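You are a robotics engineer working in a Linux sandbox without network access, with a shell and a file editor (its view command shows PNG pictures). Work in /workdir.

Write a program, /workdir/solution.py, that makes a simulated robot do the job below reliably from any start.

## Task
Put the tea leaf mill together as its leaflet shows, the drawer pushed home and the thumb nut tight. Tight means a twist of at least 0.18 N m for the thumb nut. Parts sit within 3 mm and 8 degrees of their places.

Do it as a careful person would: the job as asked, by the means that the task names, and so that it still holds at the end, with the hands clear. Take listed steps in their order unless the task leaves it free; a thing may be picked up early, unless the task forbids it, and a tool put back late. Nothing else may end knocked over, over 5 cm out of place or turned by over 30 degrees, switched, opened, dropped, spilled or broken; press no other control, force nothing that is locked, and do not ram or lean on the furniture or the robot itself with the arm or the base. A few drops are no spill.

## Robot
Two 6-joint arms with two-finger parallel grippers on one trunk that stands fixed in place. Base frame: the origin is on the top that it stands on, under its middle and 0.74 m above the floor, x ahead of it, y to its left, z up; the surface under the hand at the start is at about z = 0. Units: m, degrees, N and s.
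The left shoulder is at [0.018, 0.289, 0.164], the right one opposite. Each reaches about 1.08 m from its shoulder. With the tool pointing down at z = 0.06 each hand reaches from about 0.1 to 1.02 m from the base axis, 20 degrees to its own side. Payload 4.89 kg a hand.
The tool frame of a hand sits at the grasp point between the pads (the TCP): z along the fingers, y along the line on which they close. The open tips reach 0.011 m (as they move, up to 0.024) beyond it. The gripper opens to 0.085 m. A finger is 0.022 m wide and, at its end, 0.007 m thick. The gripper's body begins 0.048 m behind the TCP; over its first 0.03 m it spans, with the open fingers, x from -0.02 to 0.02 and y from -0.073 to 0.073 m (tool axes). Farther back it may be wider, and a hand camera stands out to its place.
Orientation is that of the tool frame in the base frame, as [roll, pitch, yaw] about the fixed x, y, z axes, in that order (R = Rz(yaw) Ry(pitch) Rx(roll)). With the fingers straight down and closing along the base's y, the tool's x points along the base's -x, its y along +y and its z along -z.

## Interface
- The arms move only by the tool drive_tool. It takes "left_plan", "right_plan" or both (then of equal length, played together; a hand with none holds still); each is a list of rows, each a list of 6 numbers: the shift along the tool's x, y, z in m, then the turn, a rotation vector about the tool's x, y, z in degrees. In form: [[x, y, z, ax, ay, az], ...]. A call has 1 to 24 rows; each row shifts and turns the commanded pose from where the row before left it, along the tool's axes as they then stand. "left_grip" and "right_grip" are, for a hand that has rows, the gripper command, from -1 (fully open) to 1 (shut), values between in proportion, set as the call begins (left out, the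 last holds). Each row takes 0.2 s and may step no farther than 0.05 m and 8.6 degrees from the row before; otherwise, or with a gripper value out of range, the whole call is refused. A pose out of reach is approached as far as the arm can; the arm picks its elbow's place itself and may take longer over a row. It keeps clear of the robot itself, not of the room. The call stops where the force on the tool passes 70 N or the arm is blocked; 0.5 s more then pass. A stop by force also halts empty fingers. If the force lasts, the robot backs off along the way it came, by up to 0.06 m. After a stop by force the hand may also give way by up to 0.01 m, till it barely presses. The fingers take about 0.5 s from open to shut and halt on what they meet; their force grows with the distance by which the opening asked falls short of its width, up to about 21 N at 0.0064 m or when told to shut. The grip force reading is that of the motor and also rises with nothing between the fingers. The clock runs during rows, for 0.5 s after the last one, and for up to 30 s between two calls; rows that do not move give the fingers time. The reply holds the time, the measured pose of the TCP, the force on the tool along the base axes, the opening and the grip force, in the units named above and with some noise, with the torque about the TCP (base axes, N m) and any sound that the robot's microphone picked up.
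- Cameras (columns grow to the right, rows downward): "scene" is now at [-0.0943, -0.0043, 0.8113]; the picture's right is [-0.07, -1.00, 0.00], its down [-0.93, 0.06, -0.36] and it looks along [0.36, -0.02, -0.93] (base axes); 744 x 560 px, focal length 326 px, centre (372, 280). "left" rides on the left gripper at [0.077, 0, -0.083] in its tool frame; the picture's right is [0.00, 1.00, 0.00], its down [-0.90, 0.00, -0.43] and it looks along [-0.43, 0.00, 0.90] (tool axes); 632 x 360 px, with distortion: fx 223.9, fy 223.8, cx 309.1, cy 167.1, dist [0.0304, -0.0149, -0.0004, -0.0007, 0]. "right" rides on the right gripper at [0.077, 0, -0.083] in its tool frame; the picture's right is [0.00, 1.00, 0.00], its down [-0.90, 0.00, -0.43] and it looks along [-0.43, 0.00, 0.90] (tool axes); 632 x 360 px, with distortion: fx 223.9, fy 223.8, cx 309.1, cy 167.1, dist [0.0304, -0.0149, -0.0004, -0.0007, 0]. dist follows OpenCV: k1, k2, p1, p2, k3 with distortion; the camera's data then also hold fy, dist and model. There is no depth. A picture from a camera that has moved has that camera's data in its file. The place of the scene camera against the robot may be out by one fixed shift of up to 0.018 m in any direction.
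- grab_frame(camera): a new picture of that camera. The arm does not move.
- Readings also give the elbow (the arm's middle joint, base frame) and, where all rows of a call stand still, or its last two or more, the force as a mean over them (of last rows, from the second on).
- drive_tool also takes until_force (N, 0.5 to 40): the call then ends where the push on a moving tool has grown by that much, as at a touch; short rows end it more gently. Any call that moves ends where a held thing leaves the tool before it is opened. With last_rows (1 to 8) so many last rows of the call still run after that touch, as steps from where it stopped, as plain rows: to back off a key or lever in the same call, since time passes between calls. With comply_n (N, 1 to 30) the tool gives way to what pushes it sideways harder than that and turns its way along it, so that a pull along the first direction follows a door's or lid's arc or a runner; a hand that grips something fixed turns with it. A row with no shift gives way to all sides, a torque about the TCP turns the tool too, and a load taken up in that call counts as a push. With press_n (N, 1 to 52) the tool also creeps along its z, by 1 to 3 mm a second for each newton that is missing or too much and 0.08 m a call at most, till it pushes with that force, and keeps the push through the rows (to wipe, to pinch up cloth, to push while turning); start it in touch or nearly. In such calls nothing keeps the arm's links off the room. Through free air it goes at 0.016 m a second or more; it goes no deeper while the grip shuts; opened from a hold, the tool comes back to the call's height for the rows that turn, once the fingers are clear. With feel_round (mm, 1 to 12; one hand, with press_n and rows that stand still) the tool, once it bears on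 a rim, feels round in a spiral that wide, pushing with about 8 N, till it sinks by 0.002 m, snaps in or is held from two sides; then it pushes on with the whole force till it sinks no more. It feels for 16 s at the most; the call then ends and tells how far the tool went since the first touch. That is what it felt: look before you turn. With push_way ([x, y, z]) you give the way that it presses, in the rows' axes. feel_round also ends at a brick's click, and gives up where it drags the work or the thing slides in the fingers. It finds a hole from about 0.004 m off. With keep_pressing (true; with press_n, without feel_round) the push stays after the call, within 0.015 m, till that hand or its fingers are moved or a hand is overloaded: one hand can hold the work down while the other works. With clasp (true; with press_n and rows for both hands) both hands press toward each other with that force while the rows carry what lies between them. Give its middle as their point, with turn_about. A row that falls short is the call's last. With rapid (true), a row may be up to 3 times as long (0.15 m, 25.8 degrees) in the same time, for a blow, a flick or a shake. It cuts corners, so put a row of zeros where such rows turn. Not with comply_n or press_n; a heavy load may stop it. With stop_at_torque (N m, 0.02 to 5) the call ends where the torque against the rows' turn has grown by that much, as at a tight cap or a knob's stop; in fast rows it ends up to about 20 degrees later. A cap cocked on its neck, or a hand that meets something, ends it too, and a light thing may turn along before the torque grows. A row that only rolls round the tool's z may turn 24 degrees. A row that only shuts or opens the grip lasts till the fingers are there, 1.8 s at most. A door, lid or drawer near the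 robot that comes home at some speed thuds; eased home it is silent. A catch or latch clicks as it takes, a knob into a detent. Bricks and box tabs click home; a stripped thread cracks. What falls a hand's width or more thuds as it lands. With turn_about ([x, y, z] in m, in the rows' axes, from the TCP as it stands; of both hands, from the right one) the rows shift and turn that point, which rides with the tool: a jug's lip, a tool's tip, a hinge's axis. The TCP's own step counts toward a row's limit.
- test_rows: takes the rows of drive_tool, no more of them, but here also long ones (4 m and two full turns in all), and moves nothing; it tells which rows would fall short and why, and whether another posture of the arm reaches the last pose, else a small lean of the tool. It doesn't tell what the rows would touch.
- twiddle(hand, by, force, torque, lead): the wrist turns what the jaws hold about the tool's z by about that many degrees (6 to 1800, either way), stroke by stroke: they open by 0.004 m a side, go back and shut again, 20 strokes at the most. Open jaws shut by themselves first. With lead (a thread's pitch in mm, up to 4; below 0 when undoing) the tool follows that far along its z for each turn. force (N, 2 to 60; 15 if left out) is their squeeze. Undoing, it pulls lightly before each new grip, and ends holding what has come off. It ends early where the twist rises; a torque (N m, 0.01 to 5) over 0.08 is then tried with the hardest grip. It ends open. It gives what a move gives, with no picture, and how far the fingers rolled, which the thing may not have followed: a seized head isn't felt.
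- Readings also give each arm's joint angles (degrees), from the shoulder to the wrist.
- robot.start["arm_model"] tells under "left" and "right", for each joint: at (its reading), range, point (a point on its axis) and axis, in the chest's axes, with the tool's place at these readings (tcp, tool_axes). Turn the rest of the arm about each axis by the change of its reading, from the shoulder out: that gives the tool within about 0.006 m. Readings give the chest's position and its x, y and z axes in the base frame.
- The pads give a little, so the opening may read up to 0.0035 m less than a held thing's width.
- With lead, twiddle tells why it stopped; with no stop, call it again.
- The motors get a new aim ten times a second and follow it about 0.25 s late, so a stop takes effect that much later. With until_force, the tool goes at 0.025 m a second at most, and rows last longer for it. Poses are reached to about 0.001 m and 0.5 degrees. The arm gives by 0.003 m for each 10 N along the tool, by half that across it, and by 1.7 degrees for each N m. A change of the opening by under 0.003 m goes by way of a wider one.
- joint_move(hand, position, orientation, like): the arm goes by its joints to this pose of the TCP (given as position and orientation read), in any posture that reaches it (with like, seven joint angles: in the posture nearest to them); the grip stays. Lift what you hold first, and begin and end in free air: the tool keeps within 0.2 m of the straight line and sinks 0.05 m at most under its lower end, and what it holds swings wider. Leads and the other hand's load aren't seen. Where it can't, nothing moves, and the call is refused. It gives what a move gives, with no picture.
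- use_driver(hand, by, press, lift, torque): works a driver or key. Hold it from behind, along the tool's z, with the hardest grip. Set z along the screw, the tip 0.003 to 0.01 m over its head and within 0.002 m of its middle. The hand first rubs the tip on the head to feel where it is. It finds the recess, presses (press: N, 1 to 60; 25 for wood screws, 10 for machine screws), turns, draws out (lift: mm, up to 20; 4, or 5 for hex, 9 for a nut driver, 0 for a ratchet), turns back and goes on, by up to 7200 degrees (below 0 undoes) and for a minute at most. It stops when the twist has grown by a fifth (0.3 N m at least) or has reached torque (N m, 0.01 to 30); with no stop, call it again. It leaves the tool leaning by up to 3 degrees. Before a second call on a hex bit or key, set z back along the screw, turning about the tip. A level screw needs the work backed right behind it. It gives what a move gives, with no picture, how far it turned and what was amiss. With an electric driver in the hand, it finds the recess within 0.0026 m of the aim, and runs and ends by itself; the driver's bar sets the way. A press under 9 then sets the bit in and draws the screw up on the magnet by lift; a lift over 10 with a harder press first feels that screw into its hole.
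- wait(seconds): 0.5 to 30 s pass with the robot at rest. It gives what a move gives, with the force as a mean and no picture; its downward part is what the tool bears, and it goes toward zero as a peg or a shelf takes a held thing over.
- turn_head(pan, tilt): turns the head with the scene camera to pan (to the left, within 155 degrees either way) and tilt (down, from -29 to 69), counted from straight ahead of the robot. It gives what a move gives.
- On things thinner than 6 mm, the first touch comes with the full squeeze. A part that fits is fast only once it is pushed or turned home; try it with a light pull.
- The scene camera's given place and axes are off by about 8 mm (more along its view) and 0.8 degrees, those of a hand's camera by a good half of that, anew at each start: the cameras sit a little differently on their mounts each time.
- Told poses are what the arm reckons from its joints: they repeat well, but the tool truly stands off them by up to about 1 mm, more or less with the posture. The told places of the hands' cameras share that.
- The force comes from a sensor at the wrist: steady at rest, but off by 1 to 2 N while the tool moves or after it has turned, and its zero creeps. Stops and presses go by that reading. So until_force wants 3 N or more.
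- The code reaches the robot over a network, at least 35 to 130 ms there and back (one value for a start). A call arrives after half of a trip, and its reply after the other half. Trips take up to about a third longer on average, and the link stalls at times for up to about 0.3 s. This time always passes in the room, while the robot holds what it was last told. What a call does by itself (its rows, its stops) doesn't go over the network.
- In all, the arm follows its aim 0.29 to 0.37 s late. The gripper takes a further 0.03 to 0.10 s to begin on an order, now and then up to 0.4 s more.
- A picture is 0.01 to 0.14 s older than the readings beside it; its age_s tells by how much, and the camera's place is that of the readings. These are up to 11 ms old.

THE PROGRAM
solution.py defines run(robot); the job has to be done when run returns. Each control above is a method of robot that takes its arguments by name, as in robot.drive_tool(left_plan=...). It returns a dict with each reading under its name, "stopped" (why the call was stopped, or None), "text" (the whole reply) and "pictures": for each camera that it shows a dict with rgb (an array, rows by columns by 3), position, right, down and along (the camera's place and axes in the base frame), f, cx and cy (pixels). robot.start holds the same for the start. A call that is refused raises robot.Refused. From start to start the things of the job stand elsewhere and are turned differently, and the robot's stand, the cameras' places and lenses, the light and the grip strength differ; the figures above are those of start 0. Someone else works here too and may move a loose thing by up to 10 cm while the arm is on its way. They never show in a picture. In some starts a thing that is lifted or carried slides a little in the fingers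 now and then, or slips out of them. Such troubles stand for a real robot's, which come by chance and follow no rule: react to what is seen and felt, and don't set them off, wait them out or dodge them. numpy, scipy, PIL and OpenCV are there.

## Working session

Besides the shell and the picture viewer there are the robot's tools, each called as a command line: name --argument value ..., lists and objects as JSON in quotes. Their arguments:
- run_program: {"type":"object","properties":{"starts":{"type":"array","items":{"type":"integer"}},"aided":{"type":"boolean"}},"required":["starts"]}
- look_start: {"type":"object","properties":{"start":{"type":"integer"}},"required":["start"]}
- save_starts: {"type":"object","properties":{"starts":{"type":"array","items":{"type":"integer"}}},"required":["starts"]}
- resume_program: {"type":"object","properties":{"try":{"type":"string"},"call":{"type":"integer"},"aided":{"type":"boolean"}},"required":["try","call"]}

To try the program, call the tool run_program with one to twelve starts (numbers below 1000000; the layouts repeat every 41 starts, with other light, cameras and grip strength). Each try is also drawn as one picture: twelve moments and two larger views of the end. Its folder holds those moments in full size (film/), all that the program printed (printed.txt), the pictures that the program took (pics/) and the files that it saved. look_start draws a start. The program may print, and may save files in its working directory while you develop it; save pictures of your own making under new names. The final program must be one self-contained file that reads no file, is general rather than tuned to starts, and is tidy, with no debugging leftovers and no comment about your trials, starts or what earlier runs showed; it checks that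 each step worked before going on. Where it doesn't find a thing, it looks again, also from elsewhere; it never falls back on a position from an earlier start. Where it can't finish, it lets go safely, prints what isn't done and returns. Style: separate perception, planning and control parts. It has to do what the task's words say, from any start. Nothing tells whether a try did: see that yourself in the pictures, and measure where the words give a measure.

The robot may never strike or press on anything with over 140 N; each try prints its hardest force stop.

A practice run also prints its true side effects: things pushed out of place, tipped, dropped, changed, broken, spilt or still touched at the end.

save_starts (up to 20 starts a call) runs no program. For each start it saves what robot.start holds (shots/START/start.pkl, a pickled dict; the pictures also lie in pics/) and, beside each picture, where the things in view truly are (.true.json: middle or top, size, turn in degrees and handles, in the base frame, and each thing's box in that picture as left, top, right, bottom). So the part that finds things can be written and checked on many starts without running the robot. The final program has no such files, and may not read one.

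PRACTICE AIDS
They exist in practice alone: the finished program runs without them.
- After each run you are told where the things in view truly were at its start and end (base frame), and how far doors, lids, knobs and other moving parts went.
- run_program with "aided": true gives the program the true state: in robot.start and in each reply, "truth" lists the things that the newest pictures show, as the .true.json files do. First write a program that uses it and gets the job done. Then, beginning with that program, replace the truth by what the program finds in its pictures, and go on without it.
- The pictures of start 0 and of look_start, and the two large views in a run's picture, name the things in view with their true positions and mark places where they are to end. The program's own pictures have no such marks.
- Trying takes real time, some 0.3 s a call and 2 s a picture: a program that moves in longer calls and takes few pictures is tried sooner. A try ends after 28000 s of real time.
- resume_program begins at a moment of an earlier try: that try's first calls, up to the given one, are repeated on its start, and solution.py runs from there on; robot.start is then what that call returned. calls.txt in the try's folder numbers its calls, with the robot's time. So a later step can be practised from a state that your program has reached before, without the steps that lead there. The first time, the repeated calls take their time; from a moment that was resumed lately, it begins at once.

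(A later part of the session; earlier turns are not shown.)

View /workdir/m.png

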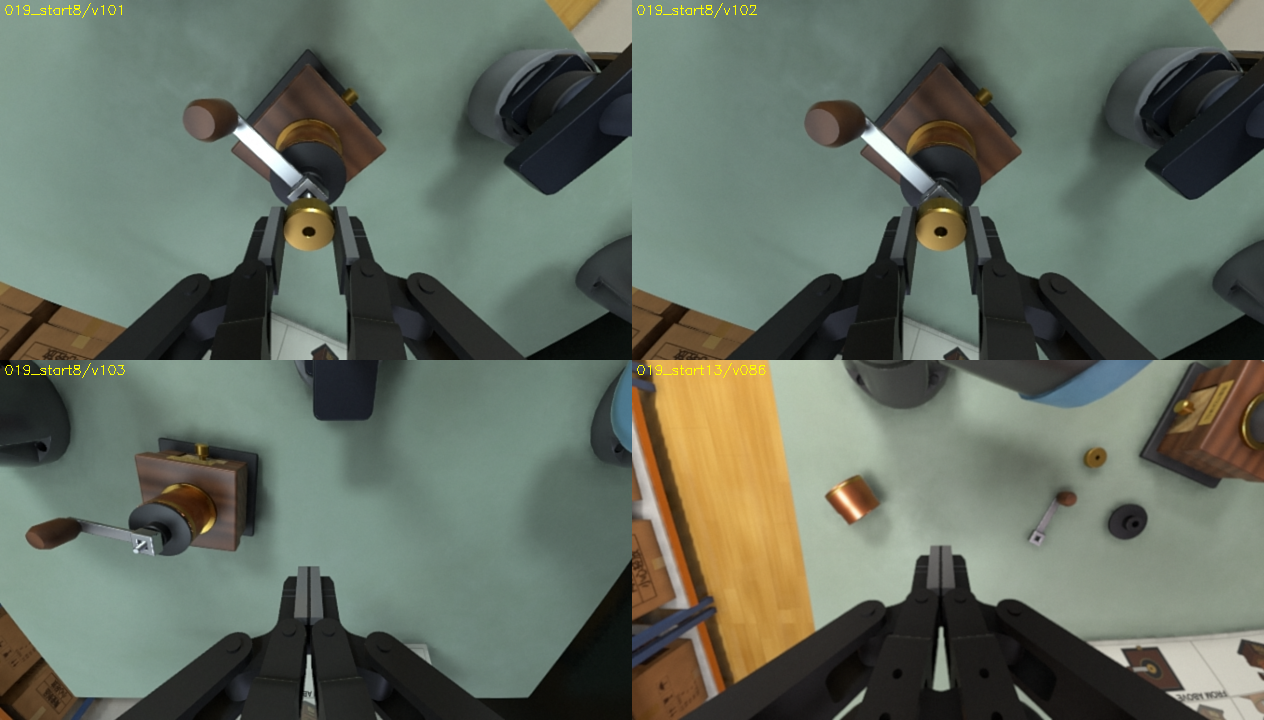

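```bash
cd /workdir && ls && wc -l src/*.py && cat src/a_geometry.py src/b_parts.py
```

```text
dev
m.png
m2.png
m3.png
o0.txt
o1.txt
pics
runs
shots
solution.py
src
src_017
src_018
start0
tab.py
  166 src/a_geometry.py
  216 src/b_parts.py
  488 src/c_perception.py
  601 src/d_planning.py
  226 src/e_control.py
  269 src/f_job.py
 1966 total
import itertools
from dataclasses import dataclass, field, replace
from functools import cache, cached_property

import cv2
import numpy as np
from scipy.sparse.csgraph import dijkstra
from scipy.spatial.transform import Rotation

# =============================================================================
# Geometry: frames and shapes
# =============================================================================

UP = np.array([0.0, 0.0, 1.0])


def first(options):
    """The first option that is not None, or None."""
    return next((option for option in options if option is not None), None)


def unit(v):
    return v / np.maximum(np.linalg.norm(v, axis=-1, keepdims=True), 1e-12)


def wrap(degrees):
    return (degrees + 180.0) % 360.0 - 180.0


def heading(degrees):
    """The level unit vector at this azimuth."""
    a = np.radians(degrees)
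    return np.stack([np.cos(a), np.sin(a), np.zeros_like(a)], axis=-1)


def azimuth(v):
    return np.degrees(np.arctan2(v[..., 1], v[..., 0]))


class Frame:
    """A rigid transform: a position and axes (the columns of R)."""

    def __init__(self, p=(0.0, 0.0, 0.0), R=None):
        self.p = np.array(p, float)
        self.R = np.eye(3) if R is None else np.array(R, float)

    @staticmethod
    def upright(x, y, z=0.0, yaw=0.0):
        return Frame((x, y, z), Rotation.from_euler("z", yaw, degrees=True).as_matrix())

    @staticmethod
    def twist(v):
        """From a shift (m) and a rotation vector (rad)."""
        return Frame(v[:3], cv2.Rodrigues(np.array(v[3:], float))[0])

    def __mul__(self, other):
        return Frame(self.p + self.R @ other.p, self.R @ other.R)

    def __call__(self, points):
        return np.asarray(points) @ self.R.T + self.p

    def local(self, points):
        return (np.asarray(points) - self.p) @ self.R

    def inverse(self):
        return Frame(-self.p @ self.R, self.R.T)

    @property
    def yaw(self):
        return float(azimuth(self.R[:, 0]))

    @property
    def lean(self):
        return float(np.degrees(np.arccos(np.clip(self.R[2, 2], -1.0, 1.0))))


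class Shape:
    """A closed triangle mesh with a material on each face."""

    CREASE = np.cos(np.radians(35.0))

    def __init__(self, vertices, faces, materials, pieces=None):
        self.vertices = np.array(vertices, float)
        self.pieces = pieces or [self.vertices]  # the corners of each of the solids that it is made of
        self.faces = np.array(faces, int)
        self.materials = np.array(materials)
        a, b, c = self.vertices[self.faces].transpose(1, 0, 2)
        cross = np.cross(b - a, c - a)
        self.areas = np.linalg.norm(cross, axis=1) / 2
        self.normals = unit(cross)
        owner = {(f[i], f[(i + 1) % 3]): n for n, f in enumerate(self.faces.tolist()) for i in range(3)}
        edges = np.array([(i, j, n, owner[j, i]) for (i, j), n in owner.items() if i < j])
        bend = np.sum(self.normals[edges[:, 2]] * self.normals[edges[:, 3]], axis=1)
        edges, bend = edges[bend < 0.99999], bend[bend < 0.99999]
        self.edge_ends, self.edge_faces = edges[:, :2], edges[:, 2:]
        self.creased = bend < self.CREASE

    def __add__(self, other):
        return Shape(np.vstack([self.vertices, other.vertices]),
                     np.vstack([self.faces, other.faces + len(self.vertices)]),
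                     np.concatenate([self.materials, other.materials]), self.pieces + other.pieces)

    def at(self, frame):
        return Shape(frame(self.vertices), self.faces, self.materials, [frame(piece) for piece in self.pieces])

    @cached_property
    def samples(self):
        """Points spread evenly over the outside, with their normals times the area of each, and their materials."""
        count = 500
        face = np.searchsorted(np.cumsum(self.areas), (np.arange(count) + 0.5) / count * self.areas.sum())
        shares = np.random.default_rng(0).dirichlet((1, 1, 1), count)
        points = np.einsum("nk,nkj->nj", shares, self.vertices[self.faces[face]])
        outside = np.zeros(count, bool)
        for eye in unit(np.array([*itertools.product((-1, 1), (-1, 1), (-2, 2)), UP, -UP])):
            facing = self.normals[face] @ eye > 0
            outside |= facing & ~hidden(points - eye, self.vertices[self.faces] - eye)
        face = face[outside]
        return points[outside], self.normals[face] * self.areas.sum() / count, self.materials[face]


def hidden(points, triangles):
    """Which points lie behind a triangle, as seen from the origin."""
    a, b, c = triangles.transpose(1, 0, 2)
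    normals = np.cross(b - a, c - a)
    offsets = np.sum(normals * a, axis=1)
    a, b, c, normals, offsets = (v[offsets < 0] for v in (a, b, c, normals, offsets))
    rays = unit(points)
    inside = (rays @ np.cross(a, b).T <= 0) & (rays @ np.cross(b, c).T <= 0) & (rays @ np.cross(c, a).T <= 0)
    depth = offsets / np.minimum(rays @ normals.T, -1e-15)
    return (inside & (depth < np.linalg.norm(points, axis=1)[:, None] - 0.0008)).any(axis=1)


def sweep(loops, material, hollow):
    """Joins loops of equal length: up the outside, then (if hollow) down the inside."""
    loops = np.array(loops, float)
    count, n = loops.shape[:2]
    faces = []
    for k in range(count if hollow else count - 1):
        low, high = k * n, (k + 1) % count * n
        for i in range(n):
            j = (i + 1) % n
            faces += [(low + i, low + j, high + j), (low + i, high + j, high + i)]
    if not hollow:
        top = (count - 1) * n
        for i in range(1, n - 1):
            faces += [(0, i + 1, i), (top, top + i, top + i + 1)]
    return Shape(loops.reshape(-1, 3) / 1000, faces, [material] * len(faces))


def lathe(material, profile, hollow=True, sides=32):
    """A body of revolution from (radius, height) pairs in mm."""
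    rim = heading(np.arange(sides) * 360.0 / sides)
    return sweep([rim * r + UP * z for r, z in profile], material, hollow)


def rectangle(x0, x1, y0, y1, z):
    return [(x0, y0, z), (x1, y0, z), (x1, y1, z), (x0, y1, z)]


def block(material, x0, x1, y0, y1, z0, z1):
    """A box with these bounds in mm."""
    return sweep([rectangle(x0, x1, y0, y1, z0), rectangle(x0, x1, y0, y1, z1)], material, False)


def square(half, z):
    return rectangle(-half, half, -half, half, z)


# =============================================================================
# The things of the job (lengths of shapes in mm, all others in m)
# =============================================================================


@dataclass(frozen=True)
class Hold:
    """A way to take an upright part between the pads."""

    point: tuple  # in the part's frame: what the pads meet on, and the lowest that they may reach
    width: float
    tilts: tuple  # of the tool, the best first
    yaws: tuple = ()  # of the tool against the part; none where any will do


@dataclass(frozen=True, eq=False)
class Thing:
    """Its frame lies in its foot, with z up as it stands in the finished mill."""

    name: str
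    shape: Shape
    round: bool = False
    likeness: int = 1  # how many times in a turn it looks much the same
    seat: tuple = ()  # its place in the mill's frame
    release: float = 0.0  # how far over its seat the fingers let go of it
    holds: tuple = ()  # to fit it
    spare_holds: tuple = ()  # only to fetch it from an awkward place

    @cached_property
    def bounds(self):
        return self.shape.vertices.min(axis=0), self.shape.vertices.max(axis=0)

    @property
    def height(self):
        return float(self.bounds[1][2])

    @property
    def middle(self):
        return (self.bounds[0] + self.bounds[1]) / 2

    @cached_property
    def radius(self):
        return float(np.linalg.norm((self.shape.vertices - self.middle)[:, :2], axis=1).max())


FACING_FRONT = Rotation.from_euler("x", 90, degrees=True).as_matrix()
ANY_TILT = (0, -32, -50)

# The drawer's slot opens toward the mill's -y; the crank is to point along its +x.
MILL = Thing(
    "leaf mill base",
    block("iron", -65.4, 65.4, -65.4, 65.4, 0, 11.2)
    + block("walnut", -52.7, -29.3, -52.7, 52.7, 11.2, 50.4)
    + block("walnut", 29.3, 52.7, -52.7, 52.7, 11.2, 50.4)
    + block("walnut", -29.3, 29.3, 31, 52.6, 11.2, 50.4)
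    + block("walnut", -55.3, 55.3, -55.3, 55.3, 50.4, 75)
    + lathe("brass", [(32.7, 75), (32.7, 80.9), (25.8, 80.9), (25.8, 75)], sides=48)
    + lathe("steel", [(5, 75), (5, 147.5)], hollow=False, sides=16)
    + block("steel", -3.5, 3.5, -3.5, 3.5, 147.5, 158)
    + lathe("steel", [(2.3, 158), (2.3, 170)], hollow=False, sides=16),
    likeness=4, holds=(Hold((0, 0, 0.112), 0.010, (0,)),))
SPINDLE_TIP = 0.170
KNOB_HOME = -0.0705  # along the mill's y: the end of the drawer's knob

DRAWER = Thing(
    "powder drawer",
    sweep([rectangle(-27.9, 27.9, -40.3, 34.5, 0), rectangle(-27.9, 27.9, -40.3, 34.5, 34),
           rectangle(-24.7, 24.7, -36.8, 31.8, 34), rectangle(-24.7, 24.7, -36.8, 31.8, 3.1)], "beech", False)
    + (sweep([rectangle(-25.9, 25.9, -14.9, 14.9, -40.5), rectangle(-27.9, 27.9, -17, 17, -34.5)], "beech", False)
       + lathe("brass", [(3.7, 40.3), (3.7, 48.1), (7.8, 48.5), (7.8, 58.7), (5.9, 60.8)], False, 16)
       ).at(Frame((0, 0, 0.017), FACING_FRONT)),
    likeness=2, seat=(0, -0.010, 0.014),
    holds=(Hold((0, -0.025, 0.008), 0.056, (-32, -42), (-90,)),),
    spare_holds=(*(Hold((0, y, 0.008), 0.056, ANY_TILT, (-90, 90)) for y in (-0.02, 0, 0.02)),
                 *(Hold((0, y, 0.014), 0.004, (0, -20), (0, 180)) for y in (-0.038, 0.038)),
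                 *(Hold((x, 0, 0.014), 0.004, (0, -32), (-90, 90)) for x in (-0.026, 0.026))))
CONE = Thing(
    "burr cone",
    lathe("ceramic", [(16, 0), (16.1, 9.3), (10.1, 26), (5.2, 26), (5.2, 0)]),
    round=True, seat=(0, 0, 0.075), release=0.0075,
    holds=(Hold((0, 0, 0.002), 0.032, (-32, -42)),),
    spare_holds=(Hold((0, 0, 0.002), 0.032, ANY_TILT),))
RING = Thing(
    "burr ring",
    lathe("iron", [(23.7, 0), (23.7, 20), (19.7, 20), (19.7, 0)]),
    round=True, seat=(0, 0, 0.075),
    holds=(Hold((0, 0, 0.008), 0.048, (-32, -42)),),
    spare_holds=(Hold((0, 0, 0.004), 0.048, ANY_TILT),))
HOPPER = Thing(
    "copper hopper",
    lathe("copper", [(27.6, 0), (27, 19), (28.4, 44), (29.2, 50), (27, 50), (25.4, 19), (24.8, 0)]),
    round=True, seat=(0, 0, 0.081),
    holds=(Hold((0, 0, 0.028), 0.058, (0,)), Hold((0, 0, 0.025), 0.058, (-32,))),
    spare_holds=(Hold((0, 0, 0.025), 0.058, ANY_TILT),))
LID = Thing(
    "hopper lid",
    lathe("iron", [(23.5, 0), (23.5, 6), (29, 6), (29, 10), (11.4, 11.8), (11.4, 22.8), (5.2, 22.8), (5.2, 0)]),
    round=True, seat=(0, 0, 0.125),
    holds=(Hold((0, 0, 0.014), 0.023, (0, -32)),),
    spare_holds=(Hold((0, 0, 0.014), 0.023, ANY_TILT),))
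CRANK = Thing(
    "mill crank",
    sweep([square(9.6, 0), square(9.6, 10.8), square(4.3, 10.8), square(4.3, 0)], "steel", True)
    + block("steel", 9.6, 76, -5.5, 5.5, 1, 4.2)
    + lathe("walnut", [(7.8, 6), (10.6, 15.7), (10.6, 30), (8, 35)], False, 16).at(Frame((0.072, 0, 0))),
    seat=(0, 0, 0.147),
    holds=(Hold((0, 0, 0.002), 0.020, (0,), (0, 180)), Hold((0, 0, 0.002), 0.020, (-25,), (180,))),
    spare_holds=(Hold((0, 0, 0.002), 0.020, ANY_TILT, (180,)), Hold((0.072, 0, 0.014), 0.021, ANY_TILT)))
NUT = Thing(
    "thumb nut",
    lathe("brass", [(7, 0), (7, 4), (14, 4), (14, 13.4), (13.1, 15), (3, 15), (3, 0)]),
    round=True, seat=(0, 0, 0.158), release=0.007,
    holds=(Hold((0, 0, 0.005), 0.028, (0,)),),
    spare_holds=(Hold((0, 0, 0.003), 0.028, ANY_TILT),))

STEPS = (DRAWER, CONE, RING, HOPPER, LID, CRANK, NUT)  # in the leaflet's order

# The leaflet leans back from its foot line: x points behind it, y along the line.
LEAFLET_HALF_WIDTH, LEAFLET_TOP, LEAFLET_LEAN, LEAFLET_DEPTH = 0.21, 0.265, 0.134, 0.193
LEAFLET_FACE, LEAFLET_BACK = (sweep([rectangle(x, x + 1, -210, 210, 0), rectangle(134, 135, -210, 210, 265)], "paper", False)
                              for x in (0, 192))
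LEAFLET = Thing("leaflet", LEAFLET_FACE + LEAFLET_BACK)

FULL_OPENING = 0.085


def tip_reach(opening):
    """How far the finger tips reach beyond the TCP."""
    return float(np.interp(opening, [0.0, 0.018, 0.030, 0.042, 0.055, 0.068, 0.085],
                           [0.0240, 0.0242, 0.0235, 0.0222, 0.0200, 0.0166, 0.0109]))


@cache
def mill_shape(fitted):
    return sum((part.shape.at(Frame(part.seat)) for part in fitted), MILL.shape)


@dataclass
class Load:
    """A part in a hand. Its frames are given in the tool frame."""

    part: Thing
    hold: Hold
    taken: Frame  # how it sat in the hand when the fingers shut
    for_fitting: bool = True  # else it is to be set down again
    looked: Frame = None  # how it then seemed to sit, to the camera
    slip: Frame = Frame()  # how it has moved since
    misses: int = 0  # how often it has failed to go in

    @property
    def spoilt(self):
        """Whether it had better be set down and taken anew."""
        change = self.pads.inverse() * self.slip * self.pads
        return self.misses > 1 or change.p[2] < -0.008 or change.lean > 12

    @property
    def in_tool(self):
        return self.slip * self.taken

    @property
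    def pads(self):
        """Where the pads bear on it, with y from pad to pad and z along the part's own."""
        up = unit(self.in_tool.R[:, 2] * (1, 0, 1))
        return Frame((0, 0, tip_reach(self.hold.width) - 0.008), np.column_stack([np.cross((0, 1, 0), up), (0, 1, 0), up]))


class Setback(Exception):
    """A step did not go as planned."""


def expect(condition, otherwise):
    if not condition:
        raise Setback(otherwise)
    return condition


class Places(dict):
    """By thing: where it stands or lies by itself."""

    def __missing__(self, thing):
        raise Setback(f"the {thing.name} is not where it was")


@dataclass
class World:
    """What is known of the room. Places are frames in the robot's base frame."""

    wall: float = 0.52  # y of the wall along the table's left edge; at the least, just beyond the left arm's foot
    table: np.ndarray = None  # its least and its greatest x and y
    places: Places = field(default_factory=Places)
    last_seen: dict = field(default_factory=dict)  # the same, also for things that have gone from there
    loads: dict = field(default_factory=dict)  # side: what that hand holds
    fitted: tuple = ()
    front_known: bool = False  # till then, the mill's place may be out by quarter turns

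    @property
    def floor(self):
        """The height above which a hand is clear of all that may be moved, or is not found yet."""
        return 0.19 if LEAFLET in self.places else 0.3

    def loose(self, thing):
        return thing not in self.fitted and all(load.part is not thing for load in self.loads.values())

    def put(self, thing, place):
        self.places[thing] = self.last_seen[thing] = place

    def shape(self, thing):
        return mill_shape(self.fitted) if thing is MILL else thing.shape

    def seat(self, part):
        return self.places[MILL] * Frame(part.seat)

    def everything(self):
        return {**self.places, **{part: self.seat(part) for part in self.fitted if MILL in self.places}}
```

```bash
cd /workdir && cat src/c_perception.py
```

```text
# =============================================================================
# Perception
# =============================================================================


# How each material differs from the table: hue and its spread (degrees), usual saturation, range of brightness (logs).
MATERIALS = {
    "paper": (-12, 30, 0.10, -0.9, 1.0),
    "ceramic": (-22, 25, 0.11, -0.5, 1.0),
    "steel": (-45, 30, 0.13, -0.9, 1.5),
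    "iron": (-55, 30, 0.12, -2.2, -0.2),
    "walnut": (16, 22, 0.40, -1.8, 0.1),
    "beech": (45, 14, 0.42, -1.3, 0.4),
    "copper": (38, 20, 0.60, -2.3, 0.3),
    "brass": (63, 14, 0.55, -1.2, 1.0),
}


def ramp(values, zero, one):
    return np.clip((values - zero) / (one - zero), 0, 1)


def finger_hulls(opening):
    """Convex point sets that cover what a hand's camera sees of its own gripper, in the tool frame."""
    half, tip = opening / 2, tip_reach(opening)
    hulls = [list(itertools.product((-0.032, 0.032), (-0.04, 0.04), (-0.052, -0.1)))]
    for s, (depth, outline) in itertools.product((-1, 1), (
            (0.0115, [(half + y, tip - z) for y in (0, 0.008) for z in (0, 0.038)]),
            (0.014, [(half + y, tip - z) for y, z in ((0.004, 0.018), (0.012, 0.018), (0, 0.04),
                                                      (-0.004, 0.056), (0.022, 0.05))]),
            (0.02, [(half, tip - 0.045), (half + 0.022, tip - 0.046), (0.05 + 0.27 * opening, -0.075),
                    (0.012, -0.06), (0.02, -0.09)]))):
        hulls.append([(x, s * y, z) for x in (-depth, depth) for y, z in outline])
    return hulls


def camera_frame(picture):
    axes = np.column_stack([picture["right"], picture["down"], picture["along"]])
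    return Frame(picture["position"], Rotation.from_matrix(axes).as_matrix())


class View:
    """A picture of a hand's camera, freed of distortion.

    It is given the hand's frame and opening, the camera's told place on it, and the capsules of the other links.
    """

    def __init__(self, picture, hand, opening, camera, capsules, offset=None):
        self.focal = np.array([picture["f"], picture.get("fy", picture["f"])], float)
        self.centre = np.array([picture["cx"], picture["cy"]], float)
        self.size = np.array(picture["rgb"].shape[1::-1])
        lens = np.array([[self.focal[0], 0, self.centre[0]], [0, self.focal[1], self.centre[1]], [0, 0, 1]])
        maps = cv2.initUndistortRectifyMap(lens, np.array(picture.get("dist", np.zeros(5)), float), None, lens,
                                           tuple(self.size), cv2.CV_32FC1)
        self.rgb = cv2.remap(np.float32(picture["rgb"]), *maps, cv2.INTER_CUBIC,
                             borderMode=cv2.BORDER_REPLICATE).clip(0, 255)
        self.framed = (np.dstack(maps) > 1).all(axis=2) & (np.dstack(maps) < self.size - 2).all(axis=2)
        self.hand, self.opening, self.told, self.capsules = hand, opening, hand * camera, capsules
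        self.aim(offset)

    def aim(self, offset):
        """Sets how the camera truly sits against its told place (None: not known yet), and what the robot hides."""
        self.frame = self.told * (offset or Frame())
        self.calibrated = offset is not None
        fingers = np.zeros(self.size[::-1], np.uint8)
        for hull in finger_hulls(self.opening):
            self.cover(fingers, self.hand(hull))
        spare = 5 if offset else 31
        blocked = cv2.dilate(fingers, np.ones((spare, spare), np.uint8)) > 0
        balls = np.vstack([np.c_[np.linspace(a, b, n), np.full(n, radius + 0.004)] for a, b, radius in self.capsules
                           for n in [2 + int(2 * np.linalg.norm(b - a) / radius)]])
        centres = balls[:, :3] - self.frame.p
        tangent = np.sqrt(np.maximum(np.sum(centres**2, axis=1) - balls[:, 3]**2, 1e-6))
        links = (self.rays @ centres.T > tangent).any(axis=2)
        self.open = self.framed & ~blocked & ~self.enlarged(links)

    @property
    def rays(self):
        """The directions of a coarse grid of pixels, in the base frame."""
        grid = np.dstack(np.meshgrid(*(np.arange(1.5, n, 4) for n in self.size)))
        return unit(np.dstack([(grid - self.centre) / self.focal, np.ones(grid.shape[:2])])) @ self.frame.R.T

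    def enlarged(self, coarse):
        return cv2.resize(np.float32(coarse), tuple(self.size)) > 0.25

    def pixels(self, seen):
        """Of points in the camera's frame."""
        return seen[..., :2] / np.maximum(seen[..., 2:], 0.01) * self.focal + self.centre

    def project(self, points):
        return self.pixels(self.frame.local(points))

    def blur(self, point):
        """How far out it may be in telling where on the table this point is, for the camera's unsteady aim."""
        sight = self.frame.p - point
        return 0.004 * np.linalg.norm(sight) ** 3 / max(sight[2], 0.01) ** 2

    def cover(self, mask, points):
        """Fills the convex outline of the points."""
        cv2.fillConvexPoly(mask, cv2.convexHull(np.int32(self.project(points).round())), 1)

    def lookup(self, image, pixels):
        """The image's values at these pixels; zero beyond its border."""
        columns, rows = np.moveaxis(np.int32(pixels + 0.5), -1, 0)
        return image[rows.clip(0, self.size[1] - 1), columns.clip(0, self.size[0] - 1)] * (
            (pixels > 0) & (pixels < self.size - 1)).all(axis=-1)

    @cached_property
    def grain(self):
        """The usual step in the root of the colour across a line where there is no edge."""
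        smooth = cv2.blur(np.sqrt(self.rgb + 8), (3, 1))
        return float(np.median(np.linalg.norm(smooth[2:] - smooth[:-2], axis=2)[self.open[1:-1]]))

    def on_level(self, z):
        """Where the rays of the coarse grid meet this level; far away for those that do not."""
        rays = self.rays
        return self.frame.p + rays * (self.frame.p[2] - z) / np.maximum(-rays[..., 2:], 1e-3)

    @cached_property
    def colours(self):
        """Hue, saturation and brightness, as they differ from those of the table, which is the greenest large area."""
        red, green, blue = np.moveaxis(np.log(cv2.GaussianBlur(self.rgb, (0, 0), 0.9) + 5), 2, 0)
        logs = np.dstack([red - green, green - blue, (red + green + blue) / 3])
        ground = self.on_level(0)
        likely = self.open[2::4, 2::4] & (np.abs(ground[..., :2] - (0.33, 0)) < (0.4, 0.5)).all(axis=2)
        spots = logs[2::4, 2::4][likely if likely.sum() > 200 else self.open[2::4, 2::4]]
        spots = spots[spots[:, 2] >= np.percentile(spots[:, 2], 90) - 1.0]
        tries = spots[::len(spots) // 150 + 1]
        alike = np.linalg.norm(tries[:, None, :2] - spots[:, :2], axis=2) < 0.03
        large = alike.sum(axis=1) >= 0.3 * alike.sum(axis=1).max()
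        table = np.median(spots[alike[large][tries[large, 0].argmin()]], axis=0)
        for _ in range(3):
            table = np.median(spots[np.linalg.norm(spots[:, :2] - table[:2], axis=1) < 0.03], axis=0)
        logs -= table
        return azimuth(logs), np.hypot(logs[..., 0], logs[..., 1]), logs[..., 2]

    @cached_property
    def evidence(self):
        """By material, for each pixel: 1 where it looks like that, -1 like the table, -0.2 like neither."""
        hue, saturation, brightness = map(np.float32, self.colours)
        maps = {}
        for material, (own_hue, spread, usual, darkest, lightest) in MATERIALS.items():
            like = (ramp(np.abs(wrap(hue - own_hue)), 1.3 * spread, 0.6 * spread)
                    * ramp(saturation, 0.15 * usual, 0.45 * usual) * ramp(saturation, 3 * usual, 2 * usual)
                    * ramp(brightness, darkest - 0.25, darkest) * ramp(brightness, lightest + 0.25, lightest))
            maps[material] = ramp(saturation, 0.025, 0.055) * (0.8 + 1.2 * like) - 1
        return maps

    def table_bounds(self):
        """The least and the greatest x and y of the table that it shows."""
        _, saturation, brightness = self.colours
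        table = np.uint8((saturation < 0.035) & (brightness > -0.8) & self.open)
        table = cv2.morphologyEx(table, cv2.MORPH_OPEN, np.ones((9, 9), np.uint8))[2::4, 2::4]
        _, labels, sizes, _ = cv2.connectedComponentsWithStats(table)
        points = self.on_level(0)[labels == 1 + sizes[1:, cv2.CC_STAT_AREA].argmax()]
        return np.percentile(points[:, :2], (0.1, 99.9), axis=0)


def outline(view, body, hiders, spacing=2.5):
    """Points on the visible edges of a body, in its own frame, and the edges' normals in the picture."""
    shape, seen = body.shape, view.frame.inverse() * body.place
    corners = seen(shape.vertices)
    facing = (np.sum((shape.normals @ seen.R.T) * corners[shape.faces[:, 0]], axis=1) < 0)[shape.edge_faces]
    ends = shape.edge_ends[(facing[:, 0] != facing[:, 1]) | facing.all(axis=1) & shape.creased]
    spans = np.diff(view.pixels(corners[ends]), axis=1)[:, 0]
    lengths = np.minimum(np.linalg.norm(spans, axis=1), 400)
    marks = np.arange(spacing / 2, lengths.sum(), spacing)
    edge = np.searchsorted(np.cumsum(lengths), marks)
    share = ((np.cumsum(lengths)[edge] - marks) / lengths[edge])[:, None]
    points = shape.vertices[ends[edge, 0]] * share + shape.vertices[ends[edge, 1]] * (1 - share)
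    normals = unit(spans[edge]) @ [[0, 1], [-1, 0]]
    pixels = view.pixels(seen(points))
    shown = (seen(points)[:, 2] > 0.03) & view.lookup(view.open, pixels + 2 * normals) & view.lookup(
        view.open, pixels - 2 * normals)
    for hider in hiders:
        corners = view.frame.local(hider.place(hider.shape.vertices))
        box = view.pixels(corners)
        near = shown & (pixels >= box.min(axis=0)).all(axis=1) & (pixels <= box.max(axis=0)).all(axis=1)
        if near.any():
            shown[near] = ~hidden(seen(points[near]), corners[hider.shape.faces])
    return points[shown], normals[shown]


def edges_near(view, pixels, normals, reach):
    """Looks along each normal for an edge: its offset in pixels, and its strength against the picture's grain."""
    offsets = np.arange(-reach - 1.25, reach + 1.3, 0.25)
    line = pixels[:, None] + offsets[:, None] * normals[:, None]
    along = (normals @ [[0, -1], [1, 0]])[:, None]
    profile = sum(cv2.remap(view.rgb, np.float32(line + k * along), None, cv2.INTER_CUBIC) for k in (-1, 0, 1)) / 3
    noise = 2 * np.sqrt(profile.mean(axis=(1, 2)) + 8) * (view.grain + 0.04)
    step = np.linalg.norm(profile[:, 8:] - profile[:, :-8], axis=2) / noise[:, None]
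    before, peak, after, offsets = step[:, :-2], step[:, 1:-1], step[:, 2:], offsets[5:-5]
    score = np.minimum(peak, 15) * np.exp(-(offsets / reach) ** 2) * ((peak > before) & (peak >= after))
    best = np.arange(len(score)), score.argmax(axis=1)
    bend = np.minimum(before[best] - 2 * peak[best] + after[best], -1e-6)
    found = score[best] > 0
    return (offsets[best[1]] + 0.125 * (before[best] - after[best]) / bend) * found, peak[best] * found


@dataclass
class Body:
    """A shape at a place. Its slack gives the likely errors: along its axes in mm, then about them in degrees."""

    shape: Shape
    place: Frame
    slack: tuple = (0, 0, 0, 0, 0, 0)
    support: float = 0.0  # the share of its visible outline that was found on edges
    points: int = 0  # how many points of its outline were visible
    colour: float = 0.0  # the mean evidence of the pixels that it covers
    share: float = 0.0  # how much of it can be seen

    @property
    def quality(self):
        return self.colour * self.support**2 * min(self.share / 0.5, 1) * (self.points >= 15)


def fit_edges(views, bodies, others=(), reach=0.006, mount_slack=(0,) * 6, view_slack=(0,) * 6):
    """Moves the bodies till their outlines lie on the pictures' edges; the others only hide them.

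    The camera's mount, and its place in each view, may give as well. Returns the bodies and the mount's change.
    """
    slacks = [body.slack for body in bodies] + [mount_slack] + [view_slack] * len(views)
    spread = (np.maximum(slacks, 1e-4) * np.repeat([0.001, np.pi / 180], 3)).ravel()
    change = np.zeros((len(slacks), 6))
    frames, mount = [view.frame for view in views], len(bodies)
    for narrowing in (1, 0.7, 0.45, 0.3, 0.15, 0.05, 0, 0):
        moved = [replace(body, place=body.place * Frame.twist(step), support=0.0, points=0)
                 for body, step in zip(bodies, change)]
        rows, misses, weights = [np.zeros((0, len(spread)))], [np.zeros(0)], [np.zeros(0)]
        for (v, view), (b, body) in itertools.product(enumerate(views, mount + 1), enumerate(moved)):
            view.frame = frames[v - mount - 1] * Frame.twist(change[mount] + change[v])
            points, normals = outline(view, body, [*moved, *others])
            if len(points) < 10:
                continue
            seen = view.frame.local(body.place(points))
            span = np.clip(round(4 * narrowing * reach * view.focal[0] / np.median(seen[:, 2])) / 4, 1.5, 25)
            offsets, strengths = edges_near(view, view.pixels(seen), normals, span)
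            pull = normals * view.focal / seen[:, 2:]
            pull = np.c_[pull, -np.sum(pull * seen[:, :2], axis=1) / seen[:, 2]]
            own = pull @ view.frame.R.T @ body.place.R
            row = np.zeros((len(points), len(slacks), 6))
            row[:, b] = np.c_[own, np.cross(points, own)]
            row[:, mount] = row[:, v] = -np.c_[pull, np.cross(seen, pull)]
            rows.append(row.reshape(len(points), -1) * spread / span)
            misses.append(offsets / span)
            weights.append(np.clip((strengths - 2) / 6, 0, 1))
            body.support += np.sum((strengths > 2.5) & (np.abs(offsets) < 1))
            body.points += len(points)
        rows, misses, weights = np.vstack(rows), np.concatenate(misses), np.concatenate(weights)
        step = np.zeros(len(spread))
        for scale in (1.0, 0.7, 0.5, 0.4, 0.4):
            trust = weights / (1 + ((misses - rows @ step) / scale) ** 2) ** 2
            step = np.linalg.solve(rows.T @ (trust[:, None] * rows) + np.eye(len(step)),
                                   rows.T @ (trust * misses) - change.ravel() / spread)
        change += (step * spread).reshape(-1, 6)
    for view, frame in zip(views, frames):
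        view.frame = frame
    return [replace(last, place=body.place * Frame.twist(step), support=last.support / max(last.points, 1))
            for body, last, step in zip(bodies, moved, change)], Frame.twist(change[mount])


def best_place(score, middle, step, reach, yaws):
    """Searches the table round a point, coarse to fine, for the place and yaw with the highest score."""
    turn = yaws[1] - yaws[0] if len(yaws) > 1 else 0
    for _ in range(4):
        grid = np.arange(-reach, reach + 1) * step
        points = middle + np.array(list(itertools.product(grid, grid, [0.0])))
        scores = np.array([score(points, yaw) for yaw in yaws])
        row, column = np.unravel_index(scores.argmax(), scores.shape)
        yaw, middle = yaws[row], points[column]
        step, turn, reach = step / 2.2, turn / 2.2, 2
        yaws = np.unique(yaw + turn * np.arange(-2, 3))
    return Frame.upright(*middle, yaw)


class Search:
    """Looks in one view for things on the table, first by their colours and then by their edges."""

    GOOD = 0.25  # the least quality of a find

    def __init__(self, view, table, known=()):
        self.view, self.table, self.known = view, table, known
        self.unexplained = view.open.copy()
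        for body in known:
            self.unexplained &= ~self.silhouette(body, 1)

    def silhouette(self, body, grown):
        mask = np.zeros(self.unexplained.shape, np.uint8)
        for piece in body.shape.pieces:
            self.view.cover(mask, body.place(piece))
        return cv2.dilate(mask, np.ones((2 * grown + 1,) * 2, np.uint8)) > 0

    def on_table(self, body):
        """Whether the table shows round a body."""
        band = self.silhouette(body, 8) & ~self.silhouette(body, 2) & self.unexplained
        return np.sum(self.view.colours[1][band] < 0.05) > 0.3 * band.sum()

    def cover_sum(self, shape, turn, points, images):
        """For the turned shape at each of the points: the images (by material) summed over it, and its apparent area."""
        samples, areas, materials = shape.samples
        spots = points[:, None] + turn(samples)
        sight = self.view.frame.p - spots
        weights = np.maximum(np.sum(areas @ turn.R.T * sight, axis=2), 0) / np.linalg.norm(sight, axis=2) ** 3
        pixels = self.view.project(spots)
        values = np.zeros(weights.shape)
        for material in np.unique(materials):
            values[:, materials == material] = self.view.lookup(images[material], pixels[:, materials == material])
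        return np.sum(values * self.view.lookup(self.unexplained, pixels) * weights, axis=1), weights.sum(axis=1)

    def colour(self, shape, place):
        """The mean evidence for a shape at a place, and the share of it that can be seen."""
        turn, point = Frame(R=place.R), place.p[None]
        (total,), (area,) = self.cover_sum(shape, turn, point, self.view.evidence)
        (seen,), _ = self.cover_sum(shape, turn, point, dict.fromkeys(MATERIALS, self.unexplained))
        return total / max(seen, 1e-9), seen / area

    def seeds(self, thing, near, count=3):
        """Where the thing's colours gather most."""
        view, ground = self.view, self.view.on_level(thing.middle[2])
        allowed = ((ground[..., :2] > self.table[0]) & (ground[..., :2] < self.table[1])).all(axis=2)
        if near is not None:
            allowed &= np.linalg.norm((ground - near.p)[..., :2], axis=2) < 0.13 + thing.radius
        like = np.max([view.evidence[material] for material in np.unique(thing.shape.materials)], axis=0)
        like = cv2.resize(np.maximum(like, 0) * self.unexplained, allowed.shape[::-1], interpolation=cv2.INTER_AREA)
        heat = cv2.GaussianBlur(like * allowed, (0, 0), 0.12 * thing.radius * view.focal[0] / view.frame.p[2]) * allowed
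        for _ in range(count):
            if heat.max() < 0.05:
                return
            seed = ground[np.unravel_index(heat.argmax(), heat.shape)] * (1, 1, 0)
            heat *= np.linalg.norm((ground - seed)[..., :2], axis=2) > 2 * thing.radius
            yield seed

    def refine(self, shape, place, reach):
        """The body that the edges show near this place."""
        along_view = 0.7 if self.view.calibrated else 6
        (body,), _ = fit_edges([self.view], [Body(shape, place, (10, 10, 0.3, 0, 0, 5))], self.known, reach,
                               view_slack=(0.5, 0.5, along_view, 0.1, 0.1, 0.1))
        body.colour, body.share = self.colour(shape, body.place)
        return body

    def find(self, thing, shape, near=None, yaw=None):
        """The best body for the thing, anywhere or within a shove of the place near; None where it is not seen.

        Of turns that look much the same it takes the one nearest to the yaw, if that is given.
        """
        centre = Frame(-thing.middle * (1, 1, 0))
        found = []
        for seed in self.seeds(thing, near):
            place = best_place(
                lambda points, turn: self.cover_sum(shape, Frame.upright(0, 0, 0, turn) * centre, points, self.view.evidence)[0],
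                seed, thing.radius / 4, 4, [0.0] if thing.round else np.arange(0, 360 / thing.likeness, 15.0)) * centre
            if np.prod(self.colour(shape, place)) > 0.12:
                body = self.refine(shape, place, 0.003 + thing.radius / 12)
                turns = [body.place * Frame.upright(0, 0, 0, turn) for turn in np.arange(0, 360, 360 / thing.likeness)]
                if yaw is None:
                    place = max(turns, key=lambda turned: self.colour(shape, turned)[0])
                else:
                    place = min(turns, key=lambda turned: abs(wrap(turned.yaw - yaw)))
                found.append(self.refine(shape, place, 0.003))
        return max((body for body in found if body.quality > self.GOOD and self.on_table(body)),
                   key=lambda body: body.quality, default=None)


def find_leaflet(views):
    """It stands beyond the parts and faces the robot. Returns its place, or None."""
    searches = [Search(view, None) for view in views]
    place = best_place(lambda points, yaw: sum(
        search.cover_sum(LEAFLET_FACE, Frame.upright(0, 0, 0, yaw), points, search.view.evidence)[0] for search in searches),
        np.array([0.5, 0, 0]), 0.035, 9, np.arange(-30.0, 31, 10))
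    (body,), _ = fit_edges(views, [Body(LEAFLET_FACE, place, (15, 15, 0, 0, 0, 3))], reach=0.015,
                           view_slack=(4, 4, 5, 0.5, 0.5, 0.5))
    colours, shares = np.transpose([search.colour(LEAFLET_FACE, body.place) for search in searches])
    return body.place if colours @ shares > 0.4 * max(shares.sum(), 0.5) else None


SEARCH_ORDER = (MILL, DRAWER, HOPPER, LID, RING, CRANK, CONE, NUT)  # the large and plain ones first


def bodies_of(world, but=()):
    return [Body(world.shape(thing), place) for thing, place in world.places.items() if thing not in but]


def take_in(world, view, held=()):
    """Brings the world up to date with a view, in which the held bodies hide some of it. Returns what it shows."""
    shown = {}
    for thing in filter(world.loose, SEARCH_ORDER):
        search = Search(view, world.table, [*bodies_of(world, but=[thing]), *held])
        shape, believed = world.shape(thing), world.places.get(thing)
        colour, share = (0, 0) if believed is None else search.colour(shape, believed)
        body = search.refine(shape, believed, 0.004 if view.calibrated else 0.012) if share > 0.2 else None
        if body is None or body.quality < 0.4:
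            last = world.last_seen.get(thing)
            other = search.find(thing, shape, believed, last.yaw if thing is MILL and last else None)
            if other and other.quality > (body.quality + 0.05 if body else 0.5 if believed else 0):
                body = other
        if body and body.quality > 0.15:
            shown[thing] = body
            blur = view.blur(body.place(thing.middle))
            if not believed or blur < 0.004 or np.linalg.norm(body.place.p - believed.p) > 1.5 * blur:
                world.put(thing, Frame.upright(*body.place.p[:2], 0, body.place.yaw))
        elif colour < -0.3 and share > 0.4:
            del world.places[thing]
    return shown


def calibrate(world, views):
    """How the camera of these views of the mill truly sits against its told place; None if they do not agree."""
    places = [take_in(world, view).get(MILL) for view in views]
    if not all(places):
        return None
    middle = Frame(np.mean([body.place.p for body in places], axis=0) * (1, 1, 0), world.places[MILL].R)
    (mill,), mount = fit_edges(views, [Body(world.shape(MILL), middle, (10, 10, 0, 0, 0, 3))], bodies_of(world, but=[MILL]),
                               0.014, mount_slack=(6, 6, 6, 1, 1, 1))
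    world.put(MILL, mill.place)
    for reach in (0.005, 0.003):
        things = set()
        for view in views:
            view.aim(mount)
            things.update(take_in(world, view))
        bodies = [Body(world.shape(thing), world.places[thing], (5, 5, 0, 0, 0, 3)) for thing in things & {*world.places}]
        _, change = fit_edges(views, bodies, bodies_of(world, but=things), reach,
                              mount_slack=(4, 4, 4, 0.8, 0.8, 0.8), view_slack=(0.4, 0.4, 0.4, 0.07, 0.07, 0.07))
        mount = mount * change
    for view in views:
        view.aim(mount)
    places = [take_in(world, view).get(MILL) for view in views]
    agree = all(places) and np.ptp([body.place.p for body in places], axis=0).max() < 0.003
    return mount if agree else None


def slot_signs(view, mill):
    """For each quarter turn of the mill: how well the view shows its front, and how unlike its sides the middle is."""
    hue, saturation, brightness = view.colours
    images = saturation * np.cos(np.radians(hue)), saturation * np.sin(np.radians(hue)), brightness
    signs = np.zeros((4, 2))
    for quarter in range(4):
        place = mill * Frame.upright(0, 0, 0, 90 * quarter)
        sight = view.frame.p - place((0, -0.054, 0.04))
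        pixels = view.project(place([[[(x, y, z) for x in xs for z in np.linspace(*zs, 5)]
                                      for xs in (np.linspace(-0.02, 0.02, 6), (-0.046, -0.042, -0.038, 0.038, 0.042, 0.046))]
                                     for y, zs in ((-0.0527, (0.02, 0.04)), (-0.0553, (0.058, 0.067)))]))
        facing = -unit(sight) @ place.R[:, 1]
        if facing > 0.2 and view.lookup(view.open, pixels).all():
            means = np.stack([view.lookup(image, pixels).mean(axis=2) for image in images], axis=-1)
            signs[quarter] = facing / np.linalg.norm(sight), np.linalg.norm(means[:, 0] - means[:, 1], axis=1).sum()
    return signs


def front_of(signs):
    """The quarter turn that brings the mill's frame round to its slot, from the signs of some views; None if unclear."""
    signs = np.array([np.zeros((4, 2)), *signs])
    weights, contrasts = signs[signs[..., 0].argmax(axis=0), np.arange(4)].T
    contrasts = np.where(weights > 0.6, contrasts, 0.3)
    *_, second, best = np.argsort(contrasts)
    return best if contrasts[best] > contrasts[second] + 0.12 else None


def follow_load(view, load, others):
    """The body of a held part, which may have slid down or swung between the pads; the load is brought up to date.

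    Only the change since the first view counts, so the errors of the camera and of the shape drop out.
    """
    def fit(shape, place, slack, reach=0.003):
        return fit_edges([view], [Body(shape, place, slack)], others, reach)[0][0]

    if not load.looked:
        slack = (3, 3, 3, 2, 2, 0 if load.part.round else 1)
        load.looked = view.hand.inverse() * fit(load.part.shape, view.hand * load.in_tool, slack, 0.004).place
    pads = view.hand * load.pads
    shape = load.part.shape.at(load.pads.inverse() * load.slip * load.looked)
    still = fit(shape, pads, (0,) * 6)
    moved = max((fit(shape, pads * Frame.twist((0, 0, -slide, 0, np.radians(swing), 0)), (0.3, 0, 4, 0, 4, 0))
                 for slide, swing in [(0, 0), *itertools.product((0.002, 0.005, 0.009), (0, 4, -4))]),
                key=lambda body: body.support)
    if moved.support > max(still.support + 0.04, 0.6):
        load.slip = view.hand.inverse() * moved.place * load.pads.inverse() * load.slip
    return Body(load.part.shape, view.hand * load.slip * load.looked, support=max(still.support, moved.support))


def seat_check(view, world, part):
    """The body of a fitted part, free to stand out the way it went in, and its place against its seat."""
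    rest = mill_shape(tuple(other for other in world.fitted if other is not part))
    slack = (0.3, 15, 0.3, 0, 0, 0) if part is DRAWER else (0.3, 0.3, 8, 0, 0, 0) if part.round else (0.3, 0.3, 8, 0, 5, 5)
    (mill, body), _ = fit_edges([view], [Body(rest, world.places[MILL], (2, 2, 0, 0, 0, 1)),
                                         Body(part.shape, world.seat(part), slack)], reach=0.005)
    return body, (mill.place * Frame(part.seat)).inverse() * body.place
```

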